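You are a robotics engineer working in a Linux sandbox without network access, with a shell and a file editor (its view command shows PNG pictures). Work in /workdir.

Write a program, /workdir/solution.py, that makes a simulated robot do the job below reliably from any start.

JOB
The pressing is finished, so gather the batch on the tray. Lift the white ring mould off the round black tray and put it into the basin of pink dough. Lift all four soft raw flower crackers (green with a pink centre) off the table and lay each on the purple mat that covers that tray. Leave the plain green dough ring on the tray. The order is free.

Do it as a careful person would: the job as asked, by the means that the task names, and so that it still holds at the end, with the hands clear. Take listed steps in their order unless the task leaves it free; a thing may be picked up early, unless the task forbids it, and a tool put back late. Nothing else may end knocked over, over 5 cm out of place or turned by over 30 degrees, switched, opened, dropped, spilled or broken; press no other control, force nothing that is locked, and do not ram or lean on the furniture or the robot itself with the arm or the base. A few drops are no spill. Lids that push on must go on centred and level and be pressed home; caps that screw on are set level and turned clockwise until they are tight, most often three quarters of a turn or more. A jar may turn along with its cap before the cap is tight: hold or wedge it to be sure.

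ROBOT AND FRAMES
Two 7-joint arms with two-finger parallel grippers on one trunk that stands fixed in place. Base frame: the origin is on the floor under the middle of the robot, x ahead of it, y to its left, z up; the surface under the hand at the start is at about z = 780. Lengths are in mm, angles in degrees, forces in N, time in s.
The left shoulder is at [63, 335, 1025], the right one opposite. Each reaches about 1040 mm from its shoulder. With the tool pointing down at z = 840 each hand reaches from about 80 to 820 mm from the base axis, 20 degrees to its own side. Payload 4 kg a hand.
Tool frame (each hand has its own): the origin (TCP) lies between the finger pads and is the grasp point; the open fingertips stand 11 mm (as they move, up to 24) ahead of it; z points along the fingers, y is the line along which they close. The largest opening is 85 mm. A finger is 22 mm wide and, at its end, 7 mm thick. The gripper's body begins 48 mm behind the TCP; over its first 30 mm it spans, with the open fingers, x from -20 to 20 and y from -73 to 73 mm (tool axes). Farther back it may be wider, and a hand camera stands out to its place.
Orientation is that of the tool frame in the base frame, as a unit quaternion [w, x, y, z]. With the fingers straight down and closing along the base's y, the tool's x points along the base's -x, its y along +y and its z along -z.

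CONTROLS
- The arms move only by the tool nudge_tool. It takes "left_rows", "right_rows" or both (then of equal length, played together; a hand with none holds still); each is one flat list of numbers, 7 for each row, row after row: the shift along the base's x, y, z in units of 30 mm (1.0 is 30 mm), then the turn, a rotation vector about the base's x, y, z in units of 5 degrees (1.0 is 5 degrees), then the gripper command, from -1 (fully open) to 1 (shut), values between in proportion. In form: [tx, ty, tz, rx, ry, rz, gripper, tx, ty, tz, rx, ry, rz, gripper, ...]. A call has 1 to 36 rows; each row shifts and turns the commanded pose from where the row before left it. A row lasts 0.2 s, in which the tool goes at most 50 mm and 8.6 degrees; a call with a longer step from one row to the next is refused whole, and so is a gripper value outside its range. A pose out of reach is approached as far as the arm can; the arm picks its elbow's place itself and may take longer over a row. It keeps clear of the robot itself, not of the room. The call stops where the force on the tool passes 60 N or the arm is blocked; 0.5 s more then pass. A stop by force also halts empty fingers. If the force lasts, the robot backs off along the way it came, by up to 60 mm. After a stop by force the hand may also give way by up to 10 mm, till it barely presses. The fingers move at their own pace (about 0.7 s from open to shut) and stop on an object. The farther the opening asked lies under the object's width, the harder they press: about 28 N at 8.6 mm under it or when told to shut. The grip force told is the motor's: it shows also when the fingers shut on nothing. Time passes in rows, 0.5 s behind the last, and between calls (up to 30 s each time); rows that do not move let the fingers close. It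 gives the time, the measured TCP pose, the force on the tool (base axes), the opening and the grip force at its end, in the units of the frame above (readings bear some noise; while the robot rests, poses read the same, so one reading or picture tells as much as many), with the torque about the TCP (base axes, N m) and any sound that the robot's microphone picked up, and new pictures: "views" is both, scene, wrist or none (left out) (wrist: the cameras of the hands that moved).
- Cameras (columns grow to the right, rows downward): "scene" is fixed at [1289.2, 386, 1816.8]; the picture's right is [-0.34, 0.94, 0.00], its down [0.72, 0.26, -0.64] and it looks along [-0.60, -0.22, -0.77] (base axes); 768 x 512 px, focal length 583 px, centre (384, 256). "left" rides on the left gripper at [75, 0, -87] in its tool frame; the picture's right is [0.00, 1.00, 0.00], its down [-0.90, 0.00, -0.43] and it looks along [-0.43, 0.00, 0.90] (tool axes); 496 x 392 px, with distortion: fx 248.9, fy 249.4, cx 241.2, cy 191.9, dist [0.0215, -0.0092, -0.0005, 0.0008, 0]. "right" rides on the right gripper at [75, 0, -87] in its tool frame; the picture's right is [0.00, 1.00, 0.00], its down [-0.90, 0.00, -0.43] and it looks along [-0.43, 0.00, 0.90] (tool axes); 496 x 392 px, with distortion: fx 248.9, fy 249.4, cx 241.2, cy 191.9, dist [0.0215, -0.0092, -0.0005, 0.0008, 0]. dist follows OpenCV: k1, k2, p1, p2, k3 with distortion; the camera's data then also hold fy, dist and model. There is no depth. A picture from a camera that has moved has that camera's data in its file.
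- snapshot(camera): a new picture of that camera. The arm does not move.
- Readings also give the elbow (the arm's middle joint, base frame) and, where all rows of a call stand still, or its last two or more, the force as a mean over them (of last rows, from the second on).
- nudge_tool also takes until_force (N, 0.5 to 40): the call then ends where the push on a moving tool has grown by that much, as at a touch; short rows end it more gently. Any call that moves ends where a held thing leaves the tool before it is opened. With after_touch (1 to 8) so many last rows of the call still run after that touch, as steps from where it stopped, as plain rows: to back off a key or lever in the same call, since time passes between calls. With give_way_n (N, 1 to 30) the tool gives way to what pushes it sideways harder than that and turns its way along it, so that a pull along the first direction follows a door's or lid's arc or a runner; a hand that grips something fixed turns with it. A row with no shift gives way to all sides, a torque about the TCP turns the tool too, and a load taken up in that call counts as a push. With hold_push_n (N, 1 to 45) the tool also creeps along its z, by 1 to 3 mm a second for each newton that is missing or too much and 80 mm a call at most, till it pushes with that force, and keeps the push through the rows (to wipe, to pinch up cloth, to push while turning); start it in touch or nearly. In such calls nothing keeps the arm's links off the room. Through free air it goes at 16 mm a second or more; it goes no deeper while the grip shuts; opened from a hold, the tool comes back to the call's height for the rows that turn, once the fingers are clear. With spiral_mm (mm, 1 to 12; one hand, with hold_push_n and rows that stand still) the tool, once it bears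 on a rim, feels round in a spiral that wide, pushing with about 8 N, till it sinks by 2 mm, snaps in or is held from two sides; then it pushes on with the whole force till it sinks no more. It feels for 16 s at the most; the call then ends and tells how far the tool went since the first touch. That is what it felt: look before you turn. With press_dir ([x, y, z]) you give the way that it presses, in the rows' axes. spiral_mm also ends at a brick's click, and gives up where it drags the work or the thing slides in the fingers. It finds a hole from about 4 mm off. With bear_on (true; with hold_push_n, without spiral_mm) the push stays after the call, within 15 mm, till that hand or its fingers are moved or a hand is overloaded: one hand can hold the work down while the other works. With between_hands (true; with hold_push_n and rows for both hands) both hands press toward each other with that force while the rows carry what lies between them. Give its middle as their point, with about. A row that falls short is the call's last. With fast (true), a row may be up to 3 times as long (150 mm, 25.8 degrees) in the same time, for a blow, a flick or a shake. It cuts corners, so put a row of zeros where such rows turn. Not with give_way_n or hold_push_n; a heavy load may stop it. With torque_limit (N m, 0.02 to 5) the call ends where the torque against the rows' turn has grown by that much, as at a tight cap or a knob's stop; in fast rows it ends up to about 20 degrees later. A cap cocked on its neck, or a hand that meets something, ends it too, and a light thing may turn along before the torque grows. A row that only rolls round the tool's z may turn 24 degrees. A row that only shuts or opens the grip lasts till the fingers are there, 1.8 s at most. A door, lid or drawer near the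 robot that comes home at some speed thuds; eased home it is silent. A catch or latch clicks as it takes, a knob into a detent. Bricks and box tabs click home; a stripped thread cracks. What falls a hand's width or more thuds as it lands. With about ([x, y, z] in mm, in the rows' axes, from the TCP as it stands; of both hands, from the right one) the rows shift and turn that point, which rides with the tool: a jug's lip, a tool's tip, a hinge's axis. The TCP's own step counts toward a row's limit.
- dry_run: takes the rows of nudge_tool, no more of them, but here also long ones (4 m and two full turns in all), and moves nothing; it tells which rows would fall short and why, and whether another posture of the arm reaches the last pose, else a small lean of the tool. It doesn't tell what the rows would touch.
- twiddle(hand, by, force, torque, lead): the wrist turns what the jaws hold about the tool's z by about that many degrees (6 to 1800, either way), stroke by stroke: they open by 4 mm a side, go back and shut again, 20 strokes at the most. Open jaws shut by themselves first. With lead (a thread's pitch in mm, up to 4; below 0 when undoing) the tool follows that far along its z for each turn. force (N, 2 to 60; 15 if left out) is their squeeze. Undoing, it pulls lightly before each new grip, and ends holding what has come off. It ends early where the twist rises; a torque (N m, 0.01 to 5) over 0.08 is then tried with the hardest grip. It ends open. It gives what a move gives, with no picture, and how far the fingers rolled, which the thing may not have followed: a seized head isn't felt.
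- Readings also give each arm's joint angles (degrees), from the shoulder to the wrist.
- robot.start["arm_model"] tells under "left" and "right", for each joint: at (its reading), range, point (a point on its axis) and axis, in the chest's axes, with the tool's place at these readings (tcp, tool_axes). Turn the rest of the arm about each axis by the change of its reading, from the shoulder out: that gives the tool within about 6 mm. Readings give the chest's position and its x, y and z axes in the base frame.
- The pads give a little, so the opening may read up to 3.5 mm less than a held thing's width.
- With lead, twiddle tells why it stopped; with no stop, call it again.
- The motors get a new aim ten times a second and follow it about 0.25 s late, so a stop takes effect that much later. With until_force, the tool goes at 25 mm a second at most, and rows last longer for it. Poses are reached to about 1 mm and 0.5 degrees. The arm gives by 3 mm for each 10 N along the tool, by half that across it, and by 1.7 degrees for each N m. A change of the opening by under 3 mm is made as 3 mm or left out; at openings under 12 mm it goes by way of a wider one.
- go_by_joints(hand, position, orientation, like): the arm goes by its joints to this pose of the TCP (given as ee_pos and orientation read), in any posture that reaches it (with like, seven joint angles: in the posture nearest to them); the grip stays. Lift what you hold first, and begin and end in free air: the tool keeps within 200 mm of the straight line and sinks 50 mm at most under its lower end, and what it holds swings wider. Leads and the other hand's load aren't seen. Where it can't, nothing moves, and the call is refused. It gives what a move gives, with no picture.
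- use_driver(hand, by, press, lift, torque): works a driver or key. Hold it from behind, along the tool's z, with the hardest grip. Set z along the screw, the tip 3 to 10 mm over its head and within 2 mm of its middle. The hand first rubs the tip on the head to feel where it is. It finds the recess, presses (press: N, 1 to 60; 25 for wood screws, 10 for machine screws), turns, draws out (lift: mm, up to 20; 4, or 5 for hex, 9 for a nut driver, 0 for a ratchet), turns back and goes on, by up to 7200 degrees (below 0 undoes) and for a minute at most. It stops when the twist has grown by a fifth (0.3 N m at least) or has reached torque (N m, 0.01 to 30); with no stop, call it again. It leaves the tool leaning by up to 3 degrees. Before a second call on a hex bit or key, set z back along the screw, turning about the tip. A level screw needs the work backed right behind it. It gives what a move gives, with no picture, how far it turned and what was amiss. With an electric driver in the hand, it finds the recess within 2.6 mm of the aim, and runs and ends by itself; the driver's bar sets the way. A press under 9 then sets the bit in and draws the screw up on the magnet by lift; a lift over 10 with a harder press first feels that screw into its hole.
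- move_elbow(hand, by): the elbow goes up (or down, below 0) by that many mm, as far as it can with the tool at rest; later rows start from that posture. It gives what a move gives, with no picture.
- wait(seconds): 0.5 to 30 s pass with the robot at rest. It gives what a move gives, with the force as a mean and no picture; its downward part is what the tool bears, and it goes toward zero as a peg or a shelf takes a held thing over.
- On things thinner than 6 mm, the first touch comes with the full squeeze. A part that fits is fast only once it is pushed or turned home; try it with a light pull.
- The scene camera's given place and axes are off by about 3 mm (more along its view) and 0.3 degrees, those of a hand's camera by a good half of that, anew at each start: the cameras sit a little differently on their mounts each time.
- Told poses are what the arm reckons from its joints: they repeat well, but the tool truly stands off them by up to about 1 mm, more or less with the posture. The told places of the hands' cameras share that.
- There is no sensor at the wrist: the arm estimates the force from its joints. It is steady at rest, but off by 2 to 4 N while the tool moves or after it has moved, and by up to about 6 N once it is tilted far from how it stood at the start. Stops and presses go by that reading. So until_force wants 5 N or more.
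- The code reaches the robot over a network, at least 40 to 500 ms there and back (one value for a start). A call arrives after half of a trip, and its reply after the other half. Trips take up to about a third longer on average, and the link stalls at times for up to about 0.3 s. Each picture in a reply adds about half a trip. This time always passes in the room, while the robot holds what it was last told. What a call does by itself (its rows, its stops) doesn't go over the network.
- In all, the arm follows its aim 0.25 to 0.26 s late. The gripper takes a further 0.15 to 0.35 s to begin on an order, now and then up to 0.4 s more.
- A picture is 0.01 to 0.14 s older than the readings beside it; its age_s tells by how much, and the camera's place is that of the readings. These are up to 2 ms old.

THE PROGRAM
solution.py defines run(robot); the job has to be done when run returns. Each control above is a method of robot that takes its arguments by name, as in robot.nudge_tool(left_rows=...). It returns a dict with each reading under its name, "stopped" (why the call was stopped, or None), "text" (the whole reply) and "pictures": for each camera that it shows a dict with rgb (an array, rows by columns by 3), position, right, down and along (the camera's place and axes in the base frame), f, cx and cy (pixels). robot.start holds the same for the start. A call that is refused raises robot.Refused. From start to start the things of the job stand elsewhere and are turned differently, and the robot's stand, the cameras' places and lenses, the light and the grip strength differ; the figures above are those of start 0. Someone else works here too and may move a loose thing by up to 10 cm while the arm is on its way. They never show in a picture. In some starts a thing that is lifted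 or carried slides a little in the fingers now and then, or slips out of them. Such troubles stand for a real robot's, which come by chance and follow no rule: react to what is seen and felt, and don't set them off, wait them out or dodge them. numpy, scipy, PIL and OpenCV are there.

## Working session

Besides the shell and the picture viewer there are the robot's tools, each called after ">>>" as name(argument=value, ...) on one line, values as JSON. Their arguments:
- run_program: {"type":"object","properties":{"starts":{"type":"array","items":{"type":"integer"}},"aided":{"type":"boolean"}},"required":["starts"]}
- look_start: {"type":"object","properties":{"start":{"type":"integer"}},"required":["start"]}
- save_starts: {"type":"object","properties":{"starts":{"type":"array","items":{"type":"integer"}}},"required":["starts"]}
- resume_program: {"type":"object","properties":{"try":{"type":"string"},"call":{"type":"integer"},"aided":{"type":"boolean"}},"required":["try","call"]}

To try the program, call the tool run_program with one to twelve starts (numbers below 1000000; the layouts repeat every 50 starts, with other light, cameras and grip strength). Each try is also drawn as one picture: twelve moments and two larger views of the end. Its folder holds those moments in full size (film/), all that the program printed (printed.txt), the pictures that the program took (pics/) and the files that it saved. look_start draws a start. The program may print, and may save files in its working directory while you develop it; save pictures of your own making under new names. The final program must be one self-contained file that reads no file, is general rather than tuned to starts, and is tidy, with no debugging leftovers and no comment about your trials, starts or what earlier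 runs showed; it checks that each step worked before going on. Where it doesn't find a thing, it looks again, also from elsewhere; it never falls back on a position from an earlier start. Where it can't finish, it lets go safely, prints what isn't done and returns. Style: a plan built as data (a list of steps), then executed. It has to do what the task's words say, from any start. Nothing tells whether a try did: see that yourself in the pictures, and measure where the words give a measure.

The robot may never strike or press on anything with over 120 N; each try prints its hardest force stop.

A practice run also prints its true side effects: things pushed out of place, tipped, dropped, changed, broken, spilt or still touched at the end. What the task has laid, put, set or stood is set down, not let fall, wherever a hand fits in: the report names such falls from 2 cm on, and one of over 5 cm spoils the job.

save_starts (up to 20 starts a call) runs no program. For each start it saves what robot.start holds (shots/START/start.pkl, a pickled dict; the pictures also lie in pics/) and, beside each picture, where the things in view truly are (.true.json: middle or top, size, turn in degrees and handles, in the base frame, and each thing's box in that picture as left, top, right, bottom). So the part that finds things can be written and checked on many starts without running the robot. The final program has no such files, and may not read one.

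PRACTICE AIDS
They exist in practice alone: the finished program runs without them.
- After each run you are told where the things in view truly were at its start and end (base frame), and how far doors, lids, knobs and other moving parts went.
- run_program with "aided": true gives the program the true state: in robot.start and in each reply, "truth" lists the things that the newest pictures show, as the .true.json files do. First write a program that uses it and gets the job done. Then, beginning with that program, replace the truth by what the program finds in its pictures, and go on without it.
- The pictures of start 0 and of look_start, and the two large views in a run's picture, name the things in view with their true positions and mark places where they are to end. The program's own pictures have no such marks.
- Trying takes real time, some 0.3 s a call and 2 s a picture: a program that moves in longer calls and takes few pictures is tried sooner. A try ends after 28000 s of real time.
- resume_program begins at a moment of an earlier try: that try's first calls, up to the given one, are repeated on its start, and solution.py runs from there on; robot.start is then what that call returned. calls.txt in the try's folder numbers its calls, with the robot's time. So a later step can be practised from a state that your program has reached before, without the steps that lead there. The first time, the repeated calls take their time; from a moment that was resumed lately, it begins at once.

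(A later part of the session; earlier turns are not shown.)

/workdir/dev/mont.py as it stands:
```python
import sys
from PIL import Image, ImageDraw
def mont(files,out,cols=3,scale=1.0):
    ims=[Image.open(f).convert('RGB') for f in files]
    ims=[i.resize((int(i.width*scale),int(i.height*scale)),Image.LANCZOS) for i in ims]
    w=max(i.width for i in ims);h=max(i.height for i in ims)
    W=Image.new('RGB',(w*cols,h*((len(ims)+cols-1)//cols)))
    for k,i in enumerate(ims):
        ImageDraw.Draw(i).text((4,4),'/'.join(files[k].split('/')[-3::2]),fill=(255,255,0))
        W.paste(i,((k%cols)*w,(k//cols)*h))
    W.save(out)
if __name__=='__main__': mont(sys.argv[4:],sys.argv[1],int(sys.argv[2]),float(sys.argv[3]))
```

```bash
cd /workdir && cat dev/p4_job.py
```

```text
# ---------------------------------------------------------------- the job

def spread_spots(tray, taken, count):
    """Places near the tray's middle for `count` crackers, as far from each other and the taken ones as can be."""
    grid = np.mgrid[-100:101:5, -100:101:5].reshape(2, -1).T
    grid = tray + grid[np.linalg.norm(grid, axis=1) <= SPOT_RADIUS]
    best_room, best = -1.0, None
    for turn in range(0, 360, 15):
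        spots = list(tray + SPOT_RADIUS * heading(turn + 72.0 * np.arange(count)))
        for index in list(range(count)) * 8:
            others = np.array(taken + spots[:index] + spots[index + 1:]).reshape(-1, 2)
            crowding = (np.linalg.norm(grid[:, None] - others, axis=2) / 100 + 0.01) ** -8.0
            spots[index] = grid[np.argmin(crowding.sum(1))]
        room = min([norm(a - b) for i, a in enumerate(spots) for b in taken + spots[:i]], default=0.0)
        if room > best_room:
            best_room, best = room, spots
    return best


def finger_room(xy, yaw, reach, rounds):
    """Least gap between the green rounds and fingers that stand `reach` to either side of xy."""
    fingers = [xy + side * reach * heading(yaw + 90) for side in (-1, 1)]
    return min([norm(finger - other) - CRACKER_RADIUS for finger in fingers for other in rounds], default=99.0)


class Job:
    """What is known of the things, and the moves that handle them."""

    def __init__(self, robot):
        self.robot = robot
        self.left, self.right = Arm(robot, "left"), Arm(robot, "right")
        self.tray = self.basin = self.ring = self.spot = self.origin = None
        self.mould_in_basin = False
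        self.on_tray, self.laid, self.on_table = [], [], []
        self.setbacks = 0

    # ---- looking

    @property
    def view_yaw(self):
        """The side from which the hands look; it changes with every setback."""
        return (190.0, 130.0, 250.0)[self.setbacks % 3]

    def scene(self):
        return self.robot.snapshot(camera="scene")["pictures"]["scene"]

    def survey(self):
        pictures = [self.scene()]
        if self.setbacks:
            pictures.append(self.right.look_over(WORK_CENTRE - [100, 0], REST_Z, self.view_yaw))
            self.right.rest()
            pictures.append(self.left.look_over(WORK_CENTRE + [0, 330], REST_Z, self.view_yaw))
            self.left.rest()
        else:
            pictures += [self.robot.start["pictures"][side] for side in ("left", "right")]
        self.tray = find_tray(pictures)
        self.basin = next((xy for xy in map(find_basin, pictures) if xy is not None), None)
        if self.tray is None or self.basin is None:
            raise Trouble("the tray or the basin is not to be seen")

    def look_at_tray(self, arm):
        picture = arm.look_over(self.tray, yaw=self.view_yaw)
        tray = find_tray([picture])
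        if tray is None:
            tray = find_tray([picture, self.scene()])
        if tray is None:
            raise Trouble("the tray is not to be seen")
        tray = self.tray = tray if norm(tray - self.tray) > 18 else self.tray
        self.on_tray = [xy for xy in find_rounds(picture, tray, 280, MAT_Z + CRACKER_HEIGHT) if norm(xy - tray) < TRAY_RADIUS]
        if not self.on_tray:
            raise Trouble("the green ring is not to be seen")
        ring = min(self.on_tray, key=lambda xy: 0 if self.ring is None else norm(xy - tray - self.ring))
        self.ring = ring - tray
        self.laid = [xy for xy in self.on_tray if xy is not ring and norm(xy - tray) < LAID_RADIUS]
        self.note("tray")
        return picture

    def table_crackers(self, picture):
        found = []
        for xy in find_rounds(picture, SHOULDER["right"], REACH + 60, TABLE_Z + 6):
            eye = picture["position"]
            over_tray = xy + (eye[:2] - xy) * MAT_HEIGHT / (eye[2] - TABLE_Z - 6)
            if norm(over_tray - self.tray) > MAT_RADIUS and norm(xy - SHOULDER["right"]) < REACH:
                found.append(xy)
        return found

    def look_at_table(self):
        """Find the crackers on the table with the hand's camera, led by the scene camera."""
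        guesses = self.on_table or self.table_crackers(self.scene()) or [REST["right"]]
        for place in [np.mean(guesses, 0)] + guesses + [(self.tray + REST["right"]) / 2]:
            self.on_table = self.table_crackers(self.right.look_over(place, yaw=self.view_yaw))
            if self.on_table:
                return

    def look_into_basin(self):
        """Find the basin anew, a free spot in it, and whether the mould is there."""
        arm = self.left
        out = self.basin - SHOULDER["left"]
        view = Pose(*(self.basin - 30 * out / norm(out)), REST_Z - 20, bearing(out) + 180, lean=-25.0)
        arm.go(arm.pose.but(z=max(arm.pose.z, OVER_RIM_Z)), view, look=True)
        basin = find_basin(arm.picture)
        if basin is None:
            raise Trouble("the basin is not to be seen")
        self.basin = basin
        self.spot, room = find_bare_floor(arm.picture, basin)
        scores = [find_mould([arm.picture], basin, FLOOR_RADIUS, TABLE_Z + height)[1] for height in (25, 40, 55, 70)]
        self.mould_in_basin = max(scores) > 0.4
        self.note("basin", room, np.round(scores, 2))

    def note(self, *tags):
        pass

    # ---- the mould

    def locate_mould(self):
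        """The mould's middle and the height of what it lies on: the mat or else the table."""
        pictures = [self.look_at_tray(self.left), self.scene()]
        for surface, centre, half in (MAT_Z, self.tray, MAT_RADIUS), (TABLE_Z, (self.tray + self.basin) / 2, 550):
            for picture in pictures:
                xy, score = find_mould([picture], centre, half, surface + MOULD_HEIGHT)
                self.note("mould?", xy, score)
                if score > 0.35:
                    return xy, surface
        raise Trouble("the mould is not to be seen")

    def mould_near(self, xy, half, surface):
        xy, score = find_mould([self.left.picture], xy, half, surface + MOULD_HEIGHT, 1.0)
        self.note("mould", xy, score)
        if score < 0.45:
            raise Trouble("the mould is no longer where it was")
        return xy

    def check_mould_held(self):
        self.note("width", self.left.read("width"))
        if not 2.0 < self.left.read("width") < 10.0:
            raise Trouble("the mould is not between the fingers")

    def take_mould(self, side, basin_yaw):
        """Pinch the mould's wall on this side of the hand, well above the mat, and lift it."""
        arm = self.left
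        xy, surface = self.locate_mould()
        arm.look_over(xy, surface + 130)
        xy = self.mould_near(xy, 130, surface)
        low = surface + 8.5

        def grip_at(xy, yaw):
            return Pose(*(xy + side * MOULD_RADIUS * heading(yaw + 90)), low, yaw, lean=-12.0, opening=34.0)

        def cost(yaw):
            finger = xy + side * (MOULD_RADIUS + 24) * heading(yaw + 90)
            room = min([norm(finger - other) - CRACKER_RADIUS for other in self.on_tray]
                       + [norm(finger - self.tray) - TRAY_RADIUS - 30 if surface < MAT_Z else 99])
            return max(0, 25 - room) + 0.02 * abs(yaw - basin_yaw)

        for yaw in sorted(YAWS, key=cost):
            if arm.reaches(grip_at(xy, yaw).but(z=surface + 90), grip_at(xy, yaw)):
                break
        else:
            raise Trouble("the mould is out of reach")
        arm.go(grip_at(xy, yaw).but(z=surface + 90), grip_at(xy, yaw).but(z=low + 26), step=30, look=True)
        xy = self.mould_near(xy, 30, surface)
        grip = grip_at(xy, yaw)
        raised = grip.but(z=low + 35, opening=0.0)
        arm.go(*[raised] * 3, look=True)
        undisturbed = arm.picture
        for higher in (0.0, 2.5) * TRIES:
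            arm.go(*[grip.but(z=low + higher + 18)] * 3)
            if arm.feel_down(18, force=8.0):
                raise Trouble("a finger came down on something")
            arm.load = "mould"
            arm.go(*arm.jaw_path(14.0), *[arm.pose.but(opening=0.0)] * 4)
            self.check_mould_held()
            arm.go(raised, raised, step=10, look=True)
            self.check_mould_held()
            self.note("area", mat_change(undisturbed, arm.picture, xy))
            if surface < MAT_Z or mat_change(undisturbed, arm.picture, xy) < 0.13:
                return
            arm.go(raised.but(z=low + higher + 2), step=8)
            arm.go(*[arm.pose.but(opening=grip.opening)] * 4)
            arm.load = None
        raise Trouble("the mat clings to the mould")

    def set_down_mould(self):
        arm = self.left
        if arm.read("width") > 2.0 and not arm.feel_down(arm.pose.z - TABLE_Z):
            raise Trouble("the mould found nothing to rest on")
        self.note("touch", arm.pose.z, arm.read("wrist_force"), arm.read("width"))
        arm.go(*[arm.pose.but(opening=26.0)] * 4)
        arm.load = None
        arm.go(arm.pose.but(z=arm.pose.z + 40), step=10)

    def move_mould(self):
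        arm = self.left
        self.look_into_basin()
        if self.mould_in_basin:
            return
        yaw = arm.pose.yaw
        side = 1 if (self.basin - self.spot) @ heading(yaw + 90) > 0 else -1
        offset = side * MOULD_RADIUS * heading(yaw + 90)
        seen_at = find_basin(self.scene())
        self.take_mould(side, yaw)
        for lean in (12.0, 16.0, 20.0, 25.0, 30.0):
            over = Pose(*(self.basin + offset), OVER_RIM_Z, yaw, lean=-lean, opening=0.0)
            inside = over.but(self.spot + offset, z=TABLE_Z + 75)
            if arm.in_range(over, inside):
                break
        else:
            raise Trouble("the basin is out of reach")
        towards = (arm.pose.xy - self.basin) / norm(arm.pose.xy - self.basin)
        arm.go(over.but(self.basin + towards * (BASIN_RADIUS + 110), lean=arm.pose.lean), over, step=40)
        self.check_mould_held()
        now_at = find_basin(self.scene())
        self.note("over", lean, seen_at, now_at)
        if seen_at is not None and now_at is not None and norm(now_at - seen_at) > 25:
            self.basin, inside = self.basin + now_at - seen_at, inside.but(inside.xy + now_at - seen_at)
            arm.go(over.but(self.basin + offset))
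        arm.go(inside, step=25)
        self.check_mould_held()
        self.set_down_mould()
        arm.go(arm.pose.but(self.basin, z=OVER_RIM_Z))
        self.look_into_basin()
        arm.rest()

    # ---- the crackers

    def outline_near(self, xy, surface):
        outline = find_outline(self.right.picture, xy, surface + CRACKER_HEIGHT)
        if outline is None:
            raise Trouble("the cracker is no longer where it was")
        return outline

    def push_out(self, xy):
        """With the back of a finger, slide a cracker that lies too close to the shoulder away from it."""
        arm = self.right
        out = bearing(xy - SHOULDER["right"])
        side = 1 if out < 0 else -1
        behind = Pose(*(xy - heading(out) * (CRACKER_RADIUS + 17)), TABLE_Z + 12, out + 180 + 88 * side, -22.0 * side, opening=0.0)
        route = [behind.but(xy, z=arm.pose.z), behind.but(z=TABLE_Z + 35), behind]
        if not arm.reaches(*route):
            raise Trouble("the cracker is out of reach")
        arm.go(*route, step=20)
        if not arm.feel_down(16):
            raise Trouble("the fingers did not find the table")
        self.note("push", arm.pose.z, xy)
        low = arm.pose.but(z=arm.pose.z + 0.8)
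        end = SHOULDER["right"] + heading(out) * (WRIST_RANGE[0] - 20)
        back = low.but(end - 15 * heading(out))
        arm.go(low, low.but(end), back, back.but(z=TABLE_Z + 30), step=6)
        self.note("pushed")
        return end + heading(out) * CRACKER_RADIUS

    def choose_grip(self, outline, surface, others):
        """The best yaw for the jaws and the side of the finger that comes down first, if any is in reach."""
        arm = self.right

        def cost(grip):
            yaw, side = grip
            width, middle = outline.span(yaw)
            across = heading(yaw + 90)
            rim_gap = min(abs(norm(middle + reach * across - self.tray) - TRAY_RADIUS) for reach in (-75, -45, 45, 75))
            return (width + max(0, 8 - finger_room(middle + 4 * side * across, yaw, 50, others))
                    + 3 * max(0, 25 - rim_gap) + 0.005 * abs(yaw - arm.pose.yaw))

        grips = sorted(((yaw, side) for yaw in YAWS for side in (1, -1)), key=cost)
        for yaw, side in grips:
            low = Pose(*outline.middle, surface, yaw)
            if cost((yaw, side)) < cost(grips[0]) + 2 and arm.reaches(low.but(z=arm.pose.z), low.but(roll=-4.0 * side), low):
                return yaw, side
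        return None

    def take_cracker(self, xy, surface, others):
        """Squeeze the cracker's rim from two sides with the fingertips on the surface."""
        arm = self.right
        arm.look_over(xy, surface + 80)
        outline = self.outline_near(xy, surface)
        choice = self.choose_grip(outline, surface, others)
        if choice is None and surface == TABLE_Z and norm(outline.middle - SHOULDER["right"]) < WRIST_RANGE[0] + 20:
            xy = self.push_out(outline.middle)
            arm.look_over(xy, surface + 80)
            outline = self.outline_near(xy, surface)
            choice = self.choose_grip(outline, surface, others)
        if choice is None:
            raise Trouble("the cracker is out of reach")
        yaw, side = choice
        low = Pose(*outline.middle, surface + 25, yaw)
        arm.go(low.but(z=arm.pose.z), low, step=20, look=True)
        width, middle = self.outline_near(outline.middle, surface).span(yaw)
        across = heading(yaw + 90)
        tilted = low.but(roll=-4.0 * side)
        arm.go(tilted.with_fingertip(side, [*(middle + side * across * (width / 2 + 4.5)), surface + 9]))
        touched = arm.feel_down(14)
        felt = arm.pose.fingertip(side)[2] - 0.5
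        self.note("felt", side, felt, width, yaw, arm.read("joint angles"))
        if not touched or abs(felt - surface) > 3:
            raise Trouble("the finger did not come down on the bare surface")
        rim = [*(middle + side * across * (width / 2 - 8)), felt + 0.3]
        level = low.with_fingertip(side, rim).but(z=felt - (0.8 if surface < MAT_Z else -0.3))
        arm.load, self.origin = "cracker", (middle, surface)
        arm.go(tilted.with_fingertip(side, rim), *tilted.with_fingertip(side, rim).blend(level, 3), step=3)
        self.note("level")
        arm.go(*arm.jaw_path(CRACKER_GRIP), look=True)
        self.check_cracker_held()

    def dough_in_jaws(self):
        """How green the places are where a held cracker shows: at its near end and at either fingertip."""
        pose = self.right.pose
        view = TopView(self.right.picture, pose.xy, 60, pose.z + 1, 1.0, blur=1.0)
        along, across = ((view.xy - pose.xy) @ heading([pose.yaw, pose.yaw + 90]).T).transpose(2, 0, 1)
        end = view.green[(np.abs(along + 34) < 7) & (np.abs(across) < 15)].mean()
        tips = {side: view.green[(np.abs(along + 18) < 14) & (np.abs(side * across - pose.opening / 2 + 5) < 3.5)].mean()
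                for side in (-1, 1)}
        self.note("jaws", end, tips[-1], tips[1])
        return end, tips

    def check_cracker_held(self):
        end, tips = self.dough_in_jaws()
        if end < 0.5 or min(tips.values()) < 0.25:
            raise Trouble("the cracker does not lie flat between the fingers")

    def fingers_on_dough(self):
        return [side for side, share in self.dough_in_jaws()[1].items() if share > 0.5]

    def carry_cracker(self, spot):
        arm = self.right
        peeled, lifted = arm.pose.but(z=arm.pose.z + 18), arm.pose.but(z=CARRY_Z)

        def cost(yaw):
            room_to_strip = arm.in_range(*[Pose(*spot, MAT_Z, yaw, roll) for roll in (-STRIP_ROLL - 3, STRIP_ROLL + 3)])
            return max(0, 25 - finger_room(spot, yaw, 70, self.on_tray)) + 0.1 * abs(yaw - lifted.yaw) + 99 * (not room_to_strip)

        for path in (path_through(arm.pose, [peeled], 6) + path_through(peeled, [lifted], 16),
                     [lifted.but(spot, yaw=min(YAWS, key=cost))]):
            arm.go(*path, step=35, look=True)
            self.check_cracker_held()

    def set_down_cracker(self, surface):
        """Lower the cracker, open, and free the finger that the raw dough clings to."""
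        arm = self.right
        arm.feel_down(arm.pose.z - surface - 2.5, force=6.0)
        self.note("down")
        arm.go(*arm.jaw_path(OPEN), look=True)
        self.note("open")
        outline = find_outline(arm.picture, arm.pose.xy, surface + CRACKER_HEIGHT)
        for _ in range(TRIES):
            if outline is None:
                arm.load = None
                return
            self.strip(outline.middle, surface)
            outline = self.clinging(outline.middle, surface)
        if outline is not None:
            raise Trouble("the cracker will not come off the finger")

    def strip(self, middle, surface):
        """Hold the cracker's middle down with the free finger and draw the caught one out of its rim."""
        arm = self.right
        across = (middle - arm.pose.xy) @ heading(arm.pose.yaw + 90)
        side = 1 if across > 0 else -1
        opening = np.clip(OPEN / 2 - abs(across), 24.0, 40.0)
        self.note("strip", across, opening)
        caught = np.array([*arm.pose.fingertip(side)[:2], surface + 12])
        level = arm.pose.with_fingertip(side, caught)
        swings = [level.but(roll=-roll * side).with_fingertip(side, caught) for roll in np.arange(STRIP_ROLL, 0, -2)]
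        tilted = next(filter(arm.in_range, swings), swings[-1])
        swing = [pose.with_fingertip(side, caught) for pose in level.blend(tilted, 4) + arm.jaw_path(opening, tilted)]
        pressed = level.but(opening=opening).with_fingertip(side, caught).but(z=surface + 7.5)
        arm.go(*swing, *swing[-1].blend(pressed, 6), step=12, look=True)
        self.note("pressed")
        drawn = pressed.but(roll=12.0 * side, opening=OPEN)
        drawn = drawn if arm.in_range(drawn.with_fingertip(-side, pressed.fingertip(-side))) else drawn.but(roll=0.0)
        arm.go(*[pose.with_fingertip(-side, pressed.fingertip(-side)) for pose in pressed.blend(drawn, 12)], look=True)
        self.note("drawn")

    def clinging(self, middle, surface):
        """Raise the hand by stages; gives the cracker's outline if it comes along, else None."""
        arm = self.right
        near, z = (middle + arm.pose.xy) / 2, surface + CRACKER_HEIGHT
        arm.go(arm.pose.but(z=arm.pose.z + 6), arm.pose.but(z=surface + 22, roll=0.0), step=6, look=True)
        before = find_outline(arm.picture, near, z)
        arm.go(arm.pose.but(z=surface + 48), step=7, look=True)
        after = find_outline(arm.picture, near, z)
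        self.note("raised", None if before is None or after is None else np.round([norm(after.middle - before.middle), norm(before.middle - middle)], 1))
        if before is None or after is not None and norm(after.middle - before.middle) < 4:
            return None
        arm.go(arm.pose.but(z=surface + 8), step=7, look=True)
        return find_outline(arm.picture, before.middle, z) or before

    def give_up_cracker(self):
        """After a slip: if the cracker still hangs on, lay it flat on the mat or where it came from."""
        arm = self.right
        arm.go(arm.pose, look=True)
        if self.fingers_on_dough():
            xy, surface = (arm.pose.xy, MAT_Z) if norm(arm.pose.xy - self.tray) < LAID_RADIUS else self.origin
            arm.go(arm.pose.but(xy), step=25, look=True)
            sides = self.fingers_on_dough()
            if sides:
                trail = 0.5 * (arm.pose.z - surface - 15) * sum(sides) * heading(arm.pose.yaw + 90)
                arm.go(arm.pose.but(xy + trail, z=min(arm.pose.z, surface + 20)), step=8)
                self.set_down_cracker(surface)
        arm.load = None

    def move_cracker(self):
        self.look_at_table()
        strays = [xy for xy in self.on_tray if norm(xy - self.tray) >= LAID_RADIUS and norm(xy - self.tray - self.ring) > 1]
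        if not self.on_table + strays:
            self.look_at_tray(self.right)
            raise Trouble("no further cracker is to be seen")
        xy = min(self.on_table or strays, key=lambda xy: (norm(xy - SHOULDER["right"]) < WRIST_RANGE[0] + 20, norm(xy - self.tray)))
        others = [other for other in self.on_table or self.on_tray if other is not xy]
        self.on_tray = [other for other in self.on_tray if other is not xy]
        spots = spread_spots(self.tray, self.on_tray, CRACKERS - len(self.laid))
        self.take_cracker(xy, TABLE_Z if self.on_table else MAT_Z, others)
        self.carry_cracker(max(spots, key=lambda spot: norm(spot - xy)))
        self.set_down_cracker(MAT_Z)
        self.look_at_tray(self.right)

    # ---- the hands

    def rest_arms(self):
        self.left.rest()
        self.right.rest()

    def arms_at_rest(self):
        return all(norm(arm.pose.xy - REST[arm.side]) < 10 and arm.pose.yaw == 180 and not arm.load
                   for arm in (self.left, self.right))

    def let_go(self):
        """After a setback: set down what is still held where it is, and clear the view."""
        self.setbacks += 1
        if self.left.load:
            self.set_down_mould()
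        if self.right.load:
            self.give_up_cracker()
        self.rest_arms()
        if self.tray is not None:
            self.look_at_tray(self.right)
            self.right.rest()


# ---------------------------------------------------------------- the plan

Step = namedtuple("Step", "goal action check")


def make_plan(job):
    return [
        Step("the arms are ready", job.rest_arms, job.arms_at_rest),
        Step("the tray and the basin are found", job.survey, lambda: job.tray is not None and job.basin is not None),
        Step("the mould lies in the basin", job.move_mould, lambda: job.mould_in_basin),
        *[Step(f"cracker {count} lies on the mat", job.move_cracker, lambda count=count: len(job.laid) >= count)
          for count in range(1, CRACKERS + 1)],
        Step("the hands are clear", job.rest_arms, job.arms_at_rest),
    ]


def run(robot):
    job = Job(robot)
    for step in make_plan(job):
        for _ in range(TRIES):
            try:
                step.action()
            except (Trouble, robot.Refused) as trouble:
                print(f"{step.goal}: {trouble}")
                try:
                    job.let_go()
                except (Trouble, robot.Refused) as trouble:
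                    print(f"letting go: {trouble}")
            if step.check():
                break
        else:
            print("Not done:", step.goal)
            return
```

```bash
cd /workdir && cat dev/p8_drop.py dev/p8_cfg.py dev/p9_dev.py dev/rep.sh dev/last.sh; ls runs | tail -30; ls runs/023_start4 runs/023_start4/pics | head -50
```

```text
_go = Arm.go
_state = {}
def _dropping_go(self, *waypoints, step=45.0, look=False):
    if "rng" not in _state:
        _state["rng"] = np.random.default_rng(int(abs(self.robot.start["left_ee_pos"][0]) * 10) + DROP_SEED)
        _state.update(DROPS)
    far = norm(waypoints[-1].xy - self.pose.xy) > 200
    if self.load and far and _state.get(self.load, 0) > 0 and not _state.get("just"):
        _state[self.load] -= 1; _state["just"] = True
        path = path_through(self.pose, waypoints, step)
        if self.load == "cracker":
            tray = _state["job"].tray; want = _state["rng"].uniform(*DROP_RANGE)
            path = path_through(self.pose, waypoints, 10)
            k = int(np.argmin([abs(norm(p.xy - tray) - want) for p in path]))
            _go(self, path[k], step=step)
        else:
            k = int(_state["rng"].uniform(0.05, 1) * len(path))
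            _go(self, *path[:k + 1], step=step)
        keep = self.pose.opening
        try: _go(self, *[self.pose.but(opening=OPEN if self.load == "cracker" else 25.0)] * 6)
        except Trouble: pass
        if self.load == "cracker" and _state["rng"].random() < 0.7:
            for d in (1, -1, 1, -1):
                self.robot.nudge_tool(right_rows=[0, 0, 1.0, 0, 0, 0, -1, 0, 0, -1.0, 0, 0, 0, -1, 0, 0, 0, 0, 0, 0, -1], fast=True)
        _go(self, *[self.pose.but(opening=keep)] * 5, look=True)
        name = "ring mould" if self.load == "mould" else "raw flower cracker"
        print("EMULATED drop at", np.round(self.pose[:3]), [t["centre"] for t in self.reply.get("truth", []) if t["name"] == name])
        raise Trouble("emulated slip")
    if self.load and far and self.pose.z < 1000: _state["just"] = _state.get("just") and self.pose.opening > 0 and False
    return _go(self, *waypoints, step=step, look=look)
Arm.go = _dropping_go
_init = Job.__init__
def _new_init(self, robot):
    _init(self, robot); _state["job"] = self
Job.__init__ = _new_init
DROPS = {"mould": 1, "cracker": 2}; DROP_SEED = 0; DROP_RANGE = (130, 290)


import builtins, random
_LOG = open("log.txt", "w")
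np.set_printoptions(precision=1, suppress=True)
def print(*a, **k):
    builtins.print(*a, file=_LOG, flush=True)
def _fmt(x):
    return "%.2f" % x if isinstance(x, float) else str(x)
def _note(self, tag, *more):
    arm = max((self.left, self.right), key=lambda a: a.reply["time_s"])
    truth = arm.reply.get("truth", [])
    m = arm.measured()
    s = "  %-8s t %.0f " % (tag, arm.reply["time_s"]) + " ".join(map(_fmt, more))
    def tr(name): return [t for t in truth if t["name"] == name]
    if tag == "tray":
        s += " %s laid %d on %s" % (self.tray, len(self.laid), np.round(np.array(self.on_tray) - self.tray).tolist())
        if tr("round footed tray"): s += " | err %s" % (self.tray - tr("round footed tray")[0]["centre"][:2])
    elif tag == "basin":
        s += " %s spot %s in %s" % (self.basin, self.spot - self.basin, self.mould_in_basin)
        if tr("ring mould"): s += " | mould %s" % tr("ring mould")[0]["centre"]
    elif tag in ("mould", "mould?", "touch", "width", "over", "area"):
        if tag == "area": s += " mats %s" % sorted(x["top_z"] for x in tr("net mat") if x["centre"][2] > 800)
        if tr("ring mould"): s += " | mould %s" % tr("ring mould")[0]["centre"]
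    elif tag != "felt":
        s += " ; w %.1f gf %.1f Fz %.1f tipz %.1f" % (arm.read("width"), arm.read("gripper_force"), arm.read("wrist_force")[2], m.z)
        T = tr("raw flower cracker")
        if T:
            t = min(T, key=lambda t: norm(np.array(t["centre"]) - np.array(m[:3]))); d = np.array(t["centre"][:2]) - m.xy
            s += " | z %.0f top %.0f rel %.1f d %.0f %.0f" % (t["centre"][2], t["top_z"], t["centre"][2] - m.z, d @ heading(m.yaw), d @ heading(m.yaw + 90))
    print(s)
Job.note = _note
# usage: rep.sh run : short report of each start of a run
for d in runs/$1_*; do echo "== $d"; python3 - $d <<'P'
import sys,re
L=open(sys.argv[1]+'/log.txt').read().splitlines()
f=lambda t:[l.split() for l in L if l.startswith('  '+t+' ')]
print(' area',[x[3] for x in f('area')],'end',' '.join(x[3] for x in f('jaws')),'mintip',min([min(x[4:6]) for x in f('jaws')],default=None))
print(' rel',' '.join(x[x.index('rel')+1] for x in f('jaws') if 'rel' in x),'| raised',' '.join(re.search(r't \d+ (\[.*?\]|None)',l)[1] for l in L if l.startswith('  raised')))
for i,l in enumerate(L):
    if not l.startswith('  '): print(' !',L[i-1][:110],'\n !!',l[:160])
P
cat $d/printed.txt | tail -4; done
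# usage: last.sh run n_from n_to out cols scale : montage of right pictures by index from the list
python3 dev/mont.py $4 $5 $6 $(ls runs/$1/pics/*_right.png | sed -n "$2,$3p")
016_start3
016_start4
017_start3
017_start4
017_start5
017_start6
018_start5
019_start5
020_start10
020_start105
020_start5
020_start55
020_start7
020_start8
021_start10
021_start11
021_start12
021_start13
021_start14
021_start55
021_start7
021_start8
022_start4
022_start54
023_start15
023_start16
023_start17
023_start18
023_start19
023_start4
runs/023_start4:
calls.txt
film
film.png
log.txt
pics
printed.txt
solution.py

runs/023_start4/pics:
000_left.json
000_left.png
000_right.json
000_right.png
000_scene.json
000_scene.png
005_scene.json
005_scene.png
006_left.json
006_left.png
007_scene.json
007_scene.png
009_left.json
009_left.png
010_scene.json
010_scene.png
012_left.json
012_left.png
014_left.json
014_left.png
015_left.json
015_left.png
021_left.json
021_left.png
025_left.json
025_left.png
034_right.json
034_right.png
037_left.json
037_left.png
038_scene.json
038_scene.png
040_left.json
040_left.png
041_scene.json
041_scene.png
043_left.json
043_left.png
045_left.json
045_left.png
```

```bash
cd /workdir && cut -c1-200 runs/023_start4/log.txt
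```

```text
  basin    t 16 51.22 [0.2 0.2 0.2 0.2] [682. 496.] spot [60. 48.] in False | mould [244.0, 35.0, 842.0]
  tray     t 20  [350.  56.] laid 0 on [[-6.0, 128.0]] | err [ 1. -2.]
  mould?   t 20 [242.  35.] 1.00 | mould [244.0, 35.0, 842.0]
  mould    t 23 [244.  33.] 0.98 | mould [244.0, 35.0, 842.0]
  mould    t 25 [245.  33.] 0.73 | mould [244.0, 35.0, 842.0]
  width    t 33 4.80 | mould [245.0, 32.0, 843.0]
  width    t 34 4.80 | mould [245.0, 32.0, 878.0]
  area     t 34 0.01 mats [833.0, 834.0, 835.0] | mould [245.0, 32.0, 878.0]
EMULATED drop at [404. 161. 958.] [[398.0, 193.0, 849.0]]
the mould lies in the basin: emulated slip
  touch    t 41 958.50 [-0.1, -1.0, 0.1] 0.00 | mould [398.0, 193.0, 849.0]
  tray     t 55  [350.  56.] laid 0 on [[-10.0, 124.0]] | err [ 1. -2.]
  basin    t 65 51.22 [0.2 0.2 0.2 0.2] [682. 496.] spot [60. 48.] in False | mould [398.0, 193.0, 849.0]
  tray     t 70  [350.  56.] laid 0 on [[-10.0, 128.0]] | err [ 1. -2.]
  mould?   t 70 [395.  198.5] 0.64 | mould [398.0, 193.0, 849.0]
  mould    t 73 [393.  193.5] 0.66 | mould [398.0, 193.0, 849.0]
  mould    t 76 [395.  193.5] 0.72 | mould [398.0, 193.0, 849.0]
  width    t 84 4.80 | mould [396.0, 193.0, 848.0]
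  width    t 85 4.80 | mould [395.0, 193.0, 883.0]
  area     t 85 0.01 mats [833.0, 834.0, 835.0] | mould [395.0, 193.0, 883.0]
  width    t 89 4.80 | mould [682.0, 496.0, 1001.0]
  over     t 89 12.00 [690. 504.] [690. 504.] | mould [682.0, 496.0, 1001.0]
  width    t 91 4.80 | mould [742.0, 544.0, 858.0]
  touch    t 97 792.37 [0.8, 1.2, 1.9] 4.80 | mould [743.0, 544.0, 796.0]
  basin    t 104 52.15 [1.  0.6 0.4 0.4] [682. 496.] spot [62. 44.] in True | mould [743.0, 544.0, 793.0]
  felt     t 119 1 779.19 85.34 260.00 [-12.8, 35.6, -32.2, 122.8, 30.4, 33.4, 38.6]
  level    t 122  ; w 85.1 gf 0.8 Fz 1.9 tipz 779.6 | z 785 top 793 rel 5.4 d -3 12
  jaws     t 124 0.99 0.97 0.90 ; w 57.6 gf 2.3 Fz 2.9 tipz 779.6 | z 786 top 795 rel 6.4 d -3 4
  jaws     t 126 0.99 0.99 0.88 ; w 57.2 gf 0.3 Fz -0.8 tipz 860.8 | z 866 top 874 rel 5.2 d -3 4
EMULATED drop at [ 330. -114.  861.] [[252.0, -285.0, 784.0], [261.0, -399.0, 784.0], [332.0, -114.0, 851.0], [400.0, -399.0, 784.0]]
cracker 1 lies on the mat: emulated slip
  jaws     t 138 0.91 0.91 0.75 ; w 58.0 gf 0.6 Fz 0.1 tipz 860.7 | z 851 top 866 rel -9.7 d -1 2
  jaws     t 140 0.29 0.00 0.30 ; w 58.0 gf 0.1 Fz 0.3 tipz 861.2 | z 785 top 793 rel -76.2 d -5 53
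letting go: the tray is not to be seen
  felt     t 161 1 780.98 77.40 260.00 [-3.5, 35.1, -16.9, 115.6, 14.8, 34.8, 56.9]
  level    t 163  ; w 84.0 gf 2.0 Fz 3.2 tipz 781.1 | z 786 top 794 rel 4.9 d -3 12
  jaws     t 166 1.00 0.93 0.92 ; w 57.2 gf 2.2 Fz 1.3 tipz 780.5 | z 786 top 795 rel 5.5 d -3 3
  jaws     t 168 1.00 0.91 0.90 ; w 56.4 gf 0.6 Fz -1.6 tipz 860.8 | z 865 top 872 rel 4.2 d -4 3
  jaws     t 171 1.00 0.91 0.74 ; w 56.4 gf 0.4 Fz -1.0 tipz 860.2 | z 863 top 869 rel 2.8 d -5 3
  down     t 173  ; w 56.8 gf 1.0 Fz 1.8 tipz 838.1 | z 841 top 849 rel 2.9 d -4 3
  open     t 176  ; w 85.1 gf 0.1 Fz 0.5 tipz 837.6 | z 841 top 848 rel 3.4 d -6 12
  strip    t 176 7.25 35.25 ; w 85.1 gf 0.1 Fz 0.5 tipz 837.6 | z 841 top 848 rel 3.4 d -6 12
  pressed  t 181  ; w 35.1 gf 0.0 Fz 3.0 tipz 844.8 | z 841 top 847 rel -3.8 d -6 -12
  drawn    t 184  ; w 85.7 gf 0.5 Fz 2.4 tipz 853.6 | z 841 top 846 rel -12.6 d -6 -36
  raised   t 188 [0.4 1.5] ; w 85.1 gf 0.0 Fz -0.6 tipz 883.9 | z 841 top 847 rel -42.9 d -7 -37
  tray     t 190  [350.  56.] laid 0 on [[-74.0, 38.0]] | err [ 1. -2.]
  felt     t 200 1 779.29 84.37 250.00 [-11.5, 32.5, 0.7, 119.4, -1.8, 32.2, 83.6]
  level    t 203  ; w 85.1 gf 0.0 Fz 3.0 tipz 779.8 | z 785 top 793 rel 5.2 d 3 6
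  jaws     t 205 1.00 1.00 1.00 ; w 57.6 gf 3.8 Fz 3.1 tipz 779.4 | z 785 top 794 rel 5.6 d 2 1
  jaws     t 207 0.95 0.99 1.00 ; w 56.8 gf 1.3 Fz -0.9 tipz 861.4 | z 868 top 877 rel 6.6 d 2 1
EMULATED drop at [ 381. -107.  861.] [[252.0, -285.0, 784.0], [261.0, -399.0, 784.0], [282.0, 100.0, 841.0], [398.0, -106.0, 841.0]]
cracker 1 lies on the mat: emulated slip
  jaws     t 220 0.58 0.00 0.00 ; w 57.2 gf 0.0 Fz -0.1 tipz 860.9 | z 841 top 849 rel -19.9 d -6 17
  tray     t 229  [350.  56.] laid 0 on [[-76.0, 38.0], [44.0, -164.0]] | err [ 1. -2.]
  push     t 245 781.08 [ 248.  -280.2] ; w 0.0 gf 26.3 Fz 0.2 tipz 781.1 | z 784 top 792 rel 2.9 d -8 -65
  pushed   t 251  ; w 0.0 gf 26.5 Fz 0.3 tipz 809.8 | z 784 top 793 rel -25.8 d 1 -60
  felt     t 258 1 779.59 79.65 130.00 [8.2, 24.8, -7.8, 141.6, 9.2, 10.2, -74.2]
  level    t 260  ; w 85.7 gf 0.1 Fz 3.5 tipz 779.5 | z 784 top 793 rel 4.5 d -6 6
  jaws     t 262 1.00 0.98 1.00 ; w 57.6 gf 1.5 Fz 3.9 tipz 779.3 | z 785 top 793 rel 5.7 d -6 -2
  jaws     t 265 0.02 0.27 0.00 ; w 56.8 gf 0.1 Fz -0.3 tipz 861.2 | z 785 top 793 rel -76.2 d 48 -12
cracker 1 lies on the mat: the cracker does not lie flat between the fingers
  jaws     t 266 0.02 0.28 0.00 ; w 56.8 gf 0.1 Fz 0.2 tipz 860.7 | z 785 top 793 rel -75.7 d 48 -12
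  tray     t 278  [350.  56.] laid 0 on [[-78.0, 42.0], [42.0, -160.0]] | err [ 1. -2.]
Not done: cracker 1 lies on the mat
```

View /workdir/runs/023_start4/film.png

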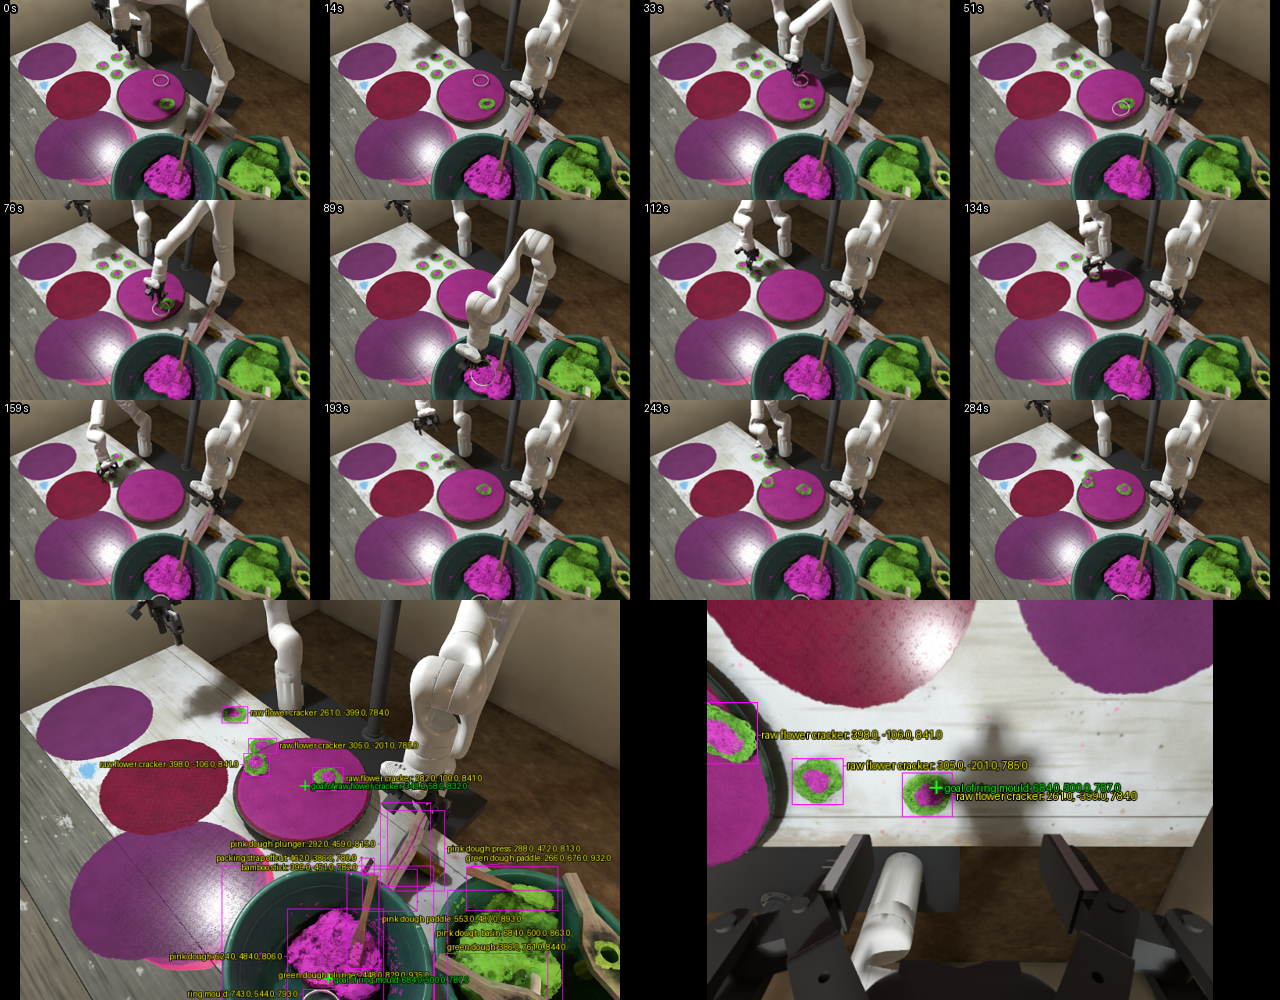

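```bash
cd /workdir && tail -32 runs/023_start4/calls.txt | cut -c1-220; cat runs/023_start4/printed.txt | cut -c1-400; ls runs/023_start4/pics/*_right.png | tail -12
```

```text
116 218.5 s nudge_tool
117 219.5 s nudge_tool
118 220.5 s go_by_joints
119 222.4 s nudge_tool
120 225.4 s go_by_joints
121 225.6 s dry_run
122 229.1 s nudge_tool
123 233.4 s go_by_joints
124 233.6 s dry_run
125 235.3 s nudge_tool
126 235.9 s dry_run
127 237.9 s nudge_tool
128 238.2 s dry_run
129 242.9 s nudge_tool
130 244.8 s nudge_tool
131 250.7 s nudge_tool
132 250.8 s dry_run
133 252.9 s nudge_tool
134 253.2 s dry_run
135 255.3 s nudge_tool
136 256.3 s nudge_tool
137 258.0 s nudge_tool
138 260.2 s nudge_tool
139 262.5 s nudge_tool
140 264.9 s nudge_tool
141 265.9 s nudge_tool
142 266.8 s go_by_joints
143 268.7 s nudge_tool
144 273.8 s go_by_joints
145 274.0 s dry_run
146 277.5 s nudge_tool
147 284.4 s go_by_joints
runs/023_start4/pics/133_right.png
runs/023_start4/pics/141_right.png
runs/023_start4/pics/142_right.png
runs/023_start4/pics/147_right.png
runs/023_start4/pics/151_right.png
runs/023_start4/pics/153_right.png
runs/023_start4/pics/160_right.png
runs/023_start4/pics/162_right.png
runs/023_start4/pics/167_right.png
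runs/023_start4/pics/168_right.png
runs/023_start4/pics/169_right.png
runs/023_start4/pics/175_right.png
```

```bash
cd /workdir && python3 dev/mont.py v/a1.png 3 1.0 runs/023_start4/pics/{153,160,162,167,168,169}_right.png
```

```text
(no output)
```

View /workdir/v/a1.png

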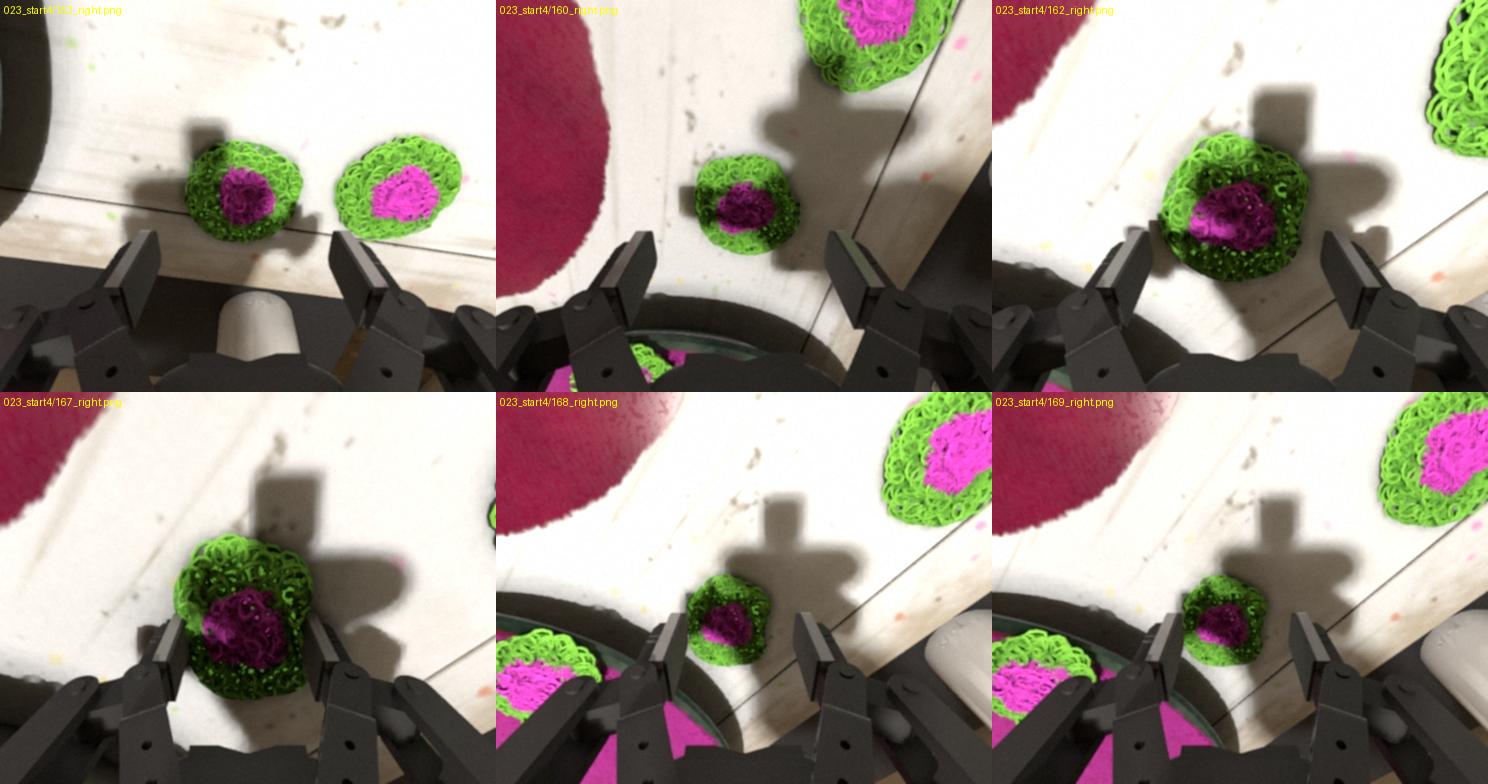

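```bash
cd /workdir && for s in 15 17 18 19; do echo == $s; grep -n "" runs/023_start$s/log.txt | sed -n '8,20p' | cut -c1-130; ls runs/023_start$s/pics/*.png | sed 's/.*\///' | tr '\n' ' '; echo; done
```

```text
== 15
8:  area     t 45 0.01 mats [833.0, 834.0, 835.0] | mould [359.0, -53.0, 879.0]
9:EMULATED drop at [648. 290. 998.] [[750.0, 310.0, 833.0]]
10:the mould lies in the basin: emulated slip
11:  touch    t 54 998.00 [0.1, -1.0, -1.6] 0.00 | mould [750.0, 310.0, 833.0]
12:  tray     t 68  [402.   8.] laid 0 on [[-6.0, 122.0]] | err [3. 0.]
13:  basin    t 77 52.15 [0.2 0.2 0.2 0.3] [734. 448.] spot [62. 44.] in False | mould [750.0, 310.0, 833.0]
14:  tray     t 82  [402.   8.] laid 0 on [[-10.0, 120.0]] | err [3. 0.]
15:  mould?   t 82 [400.5 135.5] 0.22
16:  mould?   t 82 [393. 140.] 0.23
17:  mould?   t 82 [376.  154.5] 0.15
18:  mould?   t 82 [251.5 166.5] 0.22
19:the mould lies in the basin: the mould is not to be seen
20:  tray     t 93  [402.   8.] laid 0 on [[-8.0, 124.0]] | err [3. 0.]
000_left.png 000_right.png 000_scene.png 005_scene.png 006_left.png 007_scene.png 009_left.png 010_scene.png 012_left.png 014_left.png 016_left.png 021_left.png 025_left.png 034_right.png 038_left.png 039_scene.png 041_left.png 042_scene.png 047_right.png 050_left.png 051_scene.png 053_left.png 054_scene.png 059_right.png 062_left.png 063_scene.png 065_left.png 066_scene.png 071_right.png 
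== 17
8:  area     t 34 0.48 mats [833.0, 834.0, 878.0] | mould [508.0, 9.0, 879.0]
9:  width    t 44 4.80 | mould [509.0, 9.0, 845.0]
10:  width    t 46 4.80 | mould [509.0, 9.0, 878.0]
11:  area     t 46 0.08 mats [833.0, 834.0, 835.0] | mould [509.0, 9.0, 878.0]
12:EMULATED drop at [578. 112. 954.] [[568.0, 153.0, 843.0]]
13:the mould lies in the basin: emulated slip
14:  touch    t 52 953.56 [0.4, -1.7, 1.0] 0.00 | mould [568.0, 153.0, 843.0]
15:  tray     t 64  [406.  60.] laid 0 on [[-10.0, 120.0]] | err [7. 2.]
16:  basin    t 74 52.35 [0.2 0.2 0.2 0.2] [734. 504.] spot [62. 42.] in False | mould [568.0, 153.0, 843.0]
17:  tray     t 78  [406.  60.] laid 0 on [[-8.0, 120.0]] | err [7. 2.]
18:  mould?   t 78 [569.5 154.5] 0.53 | mould [568.0, 153.0, 843.0]
19:  mould    t 81 [568.5 153.5] 0.52 | mould [568.0, 153.0, 843.0]
20:  mould    t 84 [571.5 146.5] 0.34 | mould [568.0, 153.0, 843.0]
000_left.png 000_right.png 000_scene.png 005_scene.png 006_left.png 007_scene.png 009_left.png 010_scene.png 012_left.png 014_left.png 015_left.png 021_left.png 029_left.png 033_left.png 042_right.png 045_left.png 046_scene.png 048_left.png 049_scene.png 051_left.png 053_left.png 060_right.png 063_left.png 064_scene.png 066_left.png 067_scene.png 069_left.png 071_left.png 078_right.png 081_left.png 082_scene.png 084_left.png 085_scene.png 087_left.png 089_left.png 095_right.png 
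== 18
8:  touch    t 37 878.92 [-0.3, -0.2, -1.0] 0.00 | mould [301.0, -44.0, 845.0]
9:  tray     t 53  [398.   4.] laid 0 on [[-2.0, 126.0]] | err [-1. -4.]
10:  basin    t 61 52.15 [0.2 0.2 0.2 0.2] [738. 448.] spot [62. 44.] in False | mould [301.0, -44.0, 845.0]
11:  tray     t 66  [398.   4.] laid 0 on [[-2.0, 124.0]] | err [-1. -4.]
12:  mould?   t 66 [303.5 -45.5] 1.00 | mould [301.0, -44.0, 845.0]
13:  mould    t 68 [304.5 -46.5] 0.77 | mould [301.0, -44.0, 845.0]
14:  mould    t 72 [305.5 -44.5] 0.72 | mould [301.0, -44.0, 845.0]
15:  width    t 79 4.80 | mould [305.0, -45.0, 845.0]
16:  width    t 81 4.80 | mould [305.0, -46.0, 880.0]
17:  area     t 81 0.03 mats [833.0, 834.0, 835.0] | mould [305.0, -46.0, 880.0]
18:EMULATED drop at [564. 220. 998.] [[508.0, 201.0, 824.0]]
19:the mould lies in the basin: emulated slip
20:  touch    t 88 998.00 [-1.5, -0.6, 0.5] 0.00 | mould [508.0, 201.0, 824.0]
000_left.png 000_right.png 000_scene.png 005_scene.png 006_left.png 007_scene.png 009_left.png 010_scene.png 012_left.png 014_left.png 015_left.png 021_left.png 030_right.png 033_left.png 034_scene.png 036_left.png 037_scene.png 039_left.png 041_left.png 043_left.png 048_left.png 052_left.png 061_right.png 064_left.png 065_scene.png 067_left.png 068_scene.png 073_right.png 076_left.png 077_scene.png 079_left.png 080_scene.png 084_right.png 
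== 19
8:  area     t 38 0.03 mats [833.0, 834.0, 835.0] | mould [370.0, -25.0, 880.0]
9:EMULATED drop at [573. 208. 998.] [[562.0, 248.0, 789.0]]
10:the mould lies in the basin: emulated slip
11:  touch    t 46 998.00 [1.1, 0.2, -1.4] 0.00 | mould [562.0, 248.0, 789.0]
12:  tray     t 59  [398.   8.] laid 0 on [[-8.0, 122.0]] | err [-1.  0.]
13:  basin    t 68 50.48 [0.2 0.2 0.2 0.2] [730. 448.] spot [64. 44.] in False | mould [562.0, 248.0, 789.0]
14:  tray     t 73  [398.   8.] laid 0 on [[-4.0, 120.0]] | err [-1.  0.]
15:  mould?   t 73 [402.5 135.5] 0.20 | mould [562.0, 248.0, 789.0]
16:  mould?   t 73 [512. 125.] 0.18 | mould [562.0, 248.0, 789.0]
17:  mould?   t 73 [561.  247.5] 0.32 | mould [562.0, 248.0, 789.0]
18:  mould?   t 73 [558.  238.5] 0.22 | mould [562.0, 248.0, 789.0]
19:the mould lies in the basin: the mould is not to be seen
20:  tray     t 83  [398.   8.] laid 0 on [[-4.0, 122.0]] | err [-1.  0.]
000_left.png 000_right.png 000_scene.png 005_scene.png 006_left.png 007_scene.png 009_left.png 010_scene.png 012_left.png 014_left.png 015_left.png 021_left.png 025_left.png 034_right.png 037_left.png 038_scene.png 040_left.png 041_scene.png 046_right.png 049_left.png 050_scene.png 052_left.png 053_scene.png 058_right.png 061_left.png 062_scene.png 064_left.png 065_scene.png 070_right.png 
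```

```bash
cd /workdir && python3 dev/mont.py v/a1.png 3 1.0 runs/023_start15/pics/038_left.png runs/023_start17/pics/048_left.png runs/023_start17/pics/053_left.png runs/023_start18/pics/067_left.png runs/023_start19/pics/040_left.png runs/023_start19/pics/037_left.png
```

```text
(no output)
```

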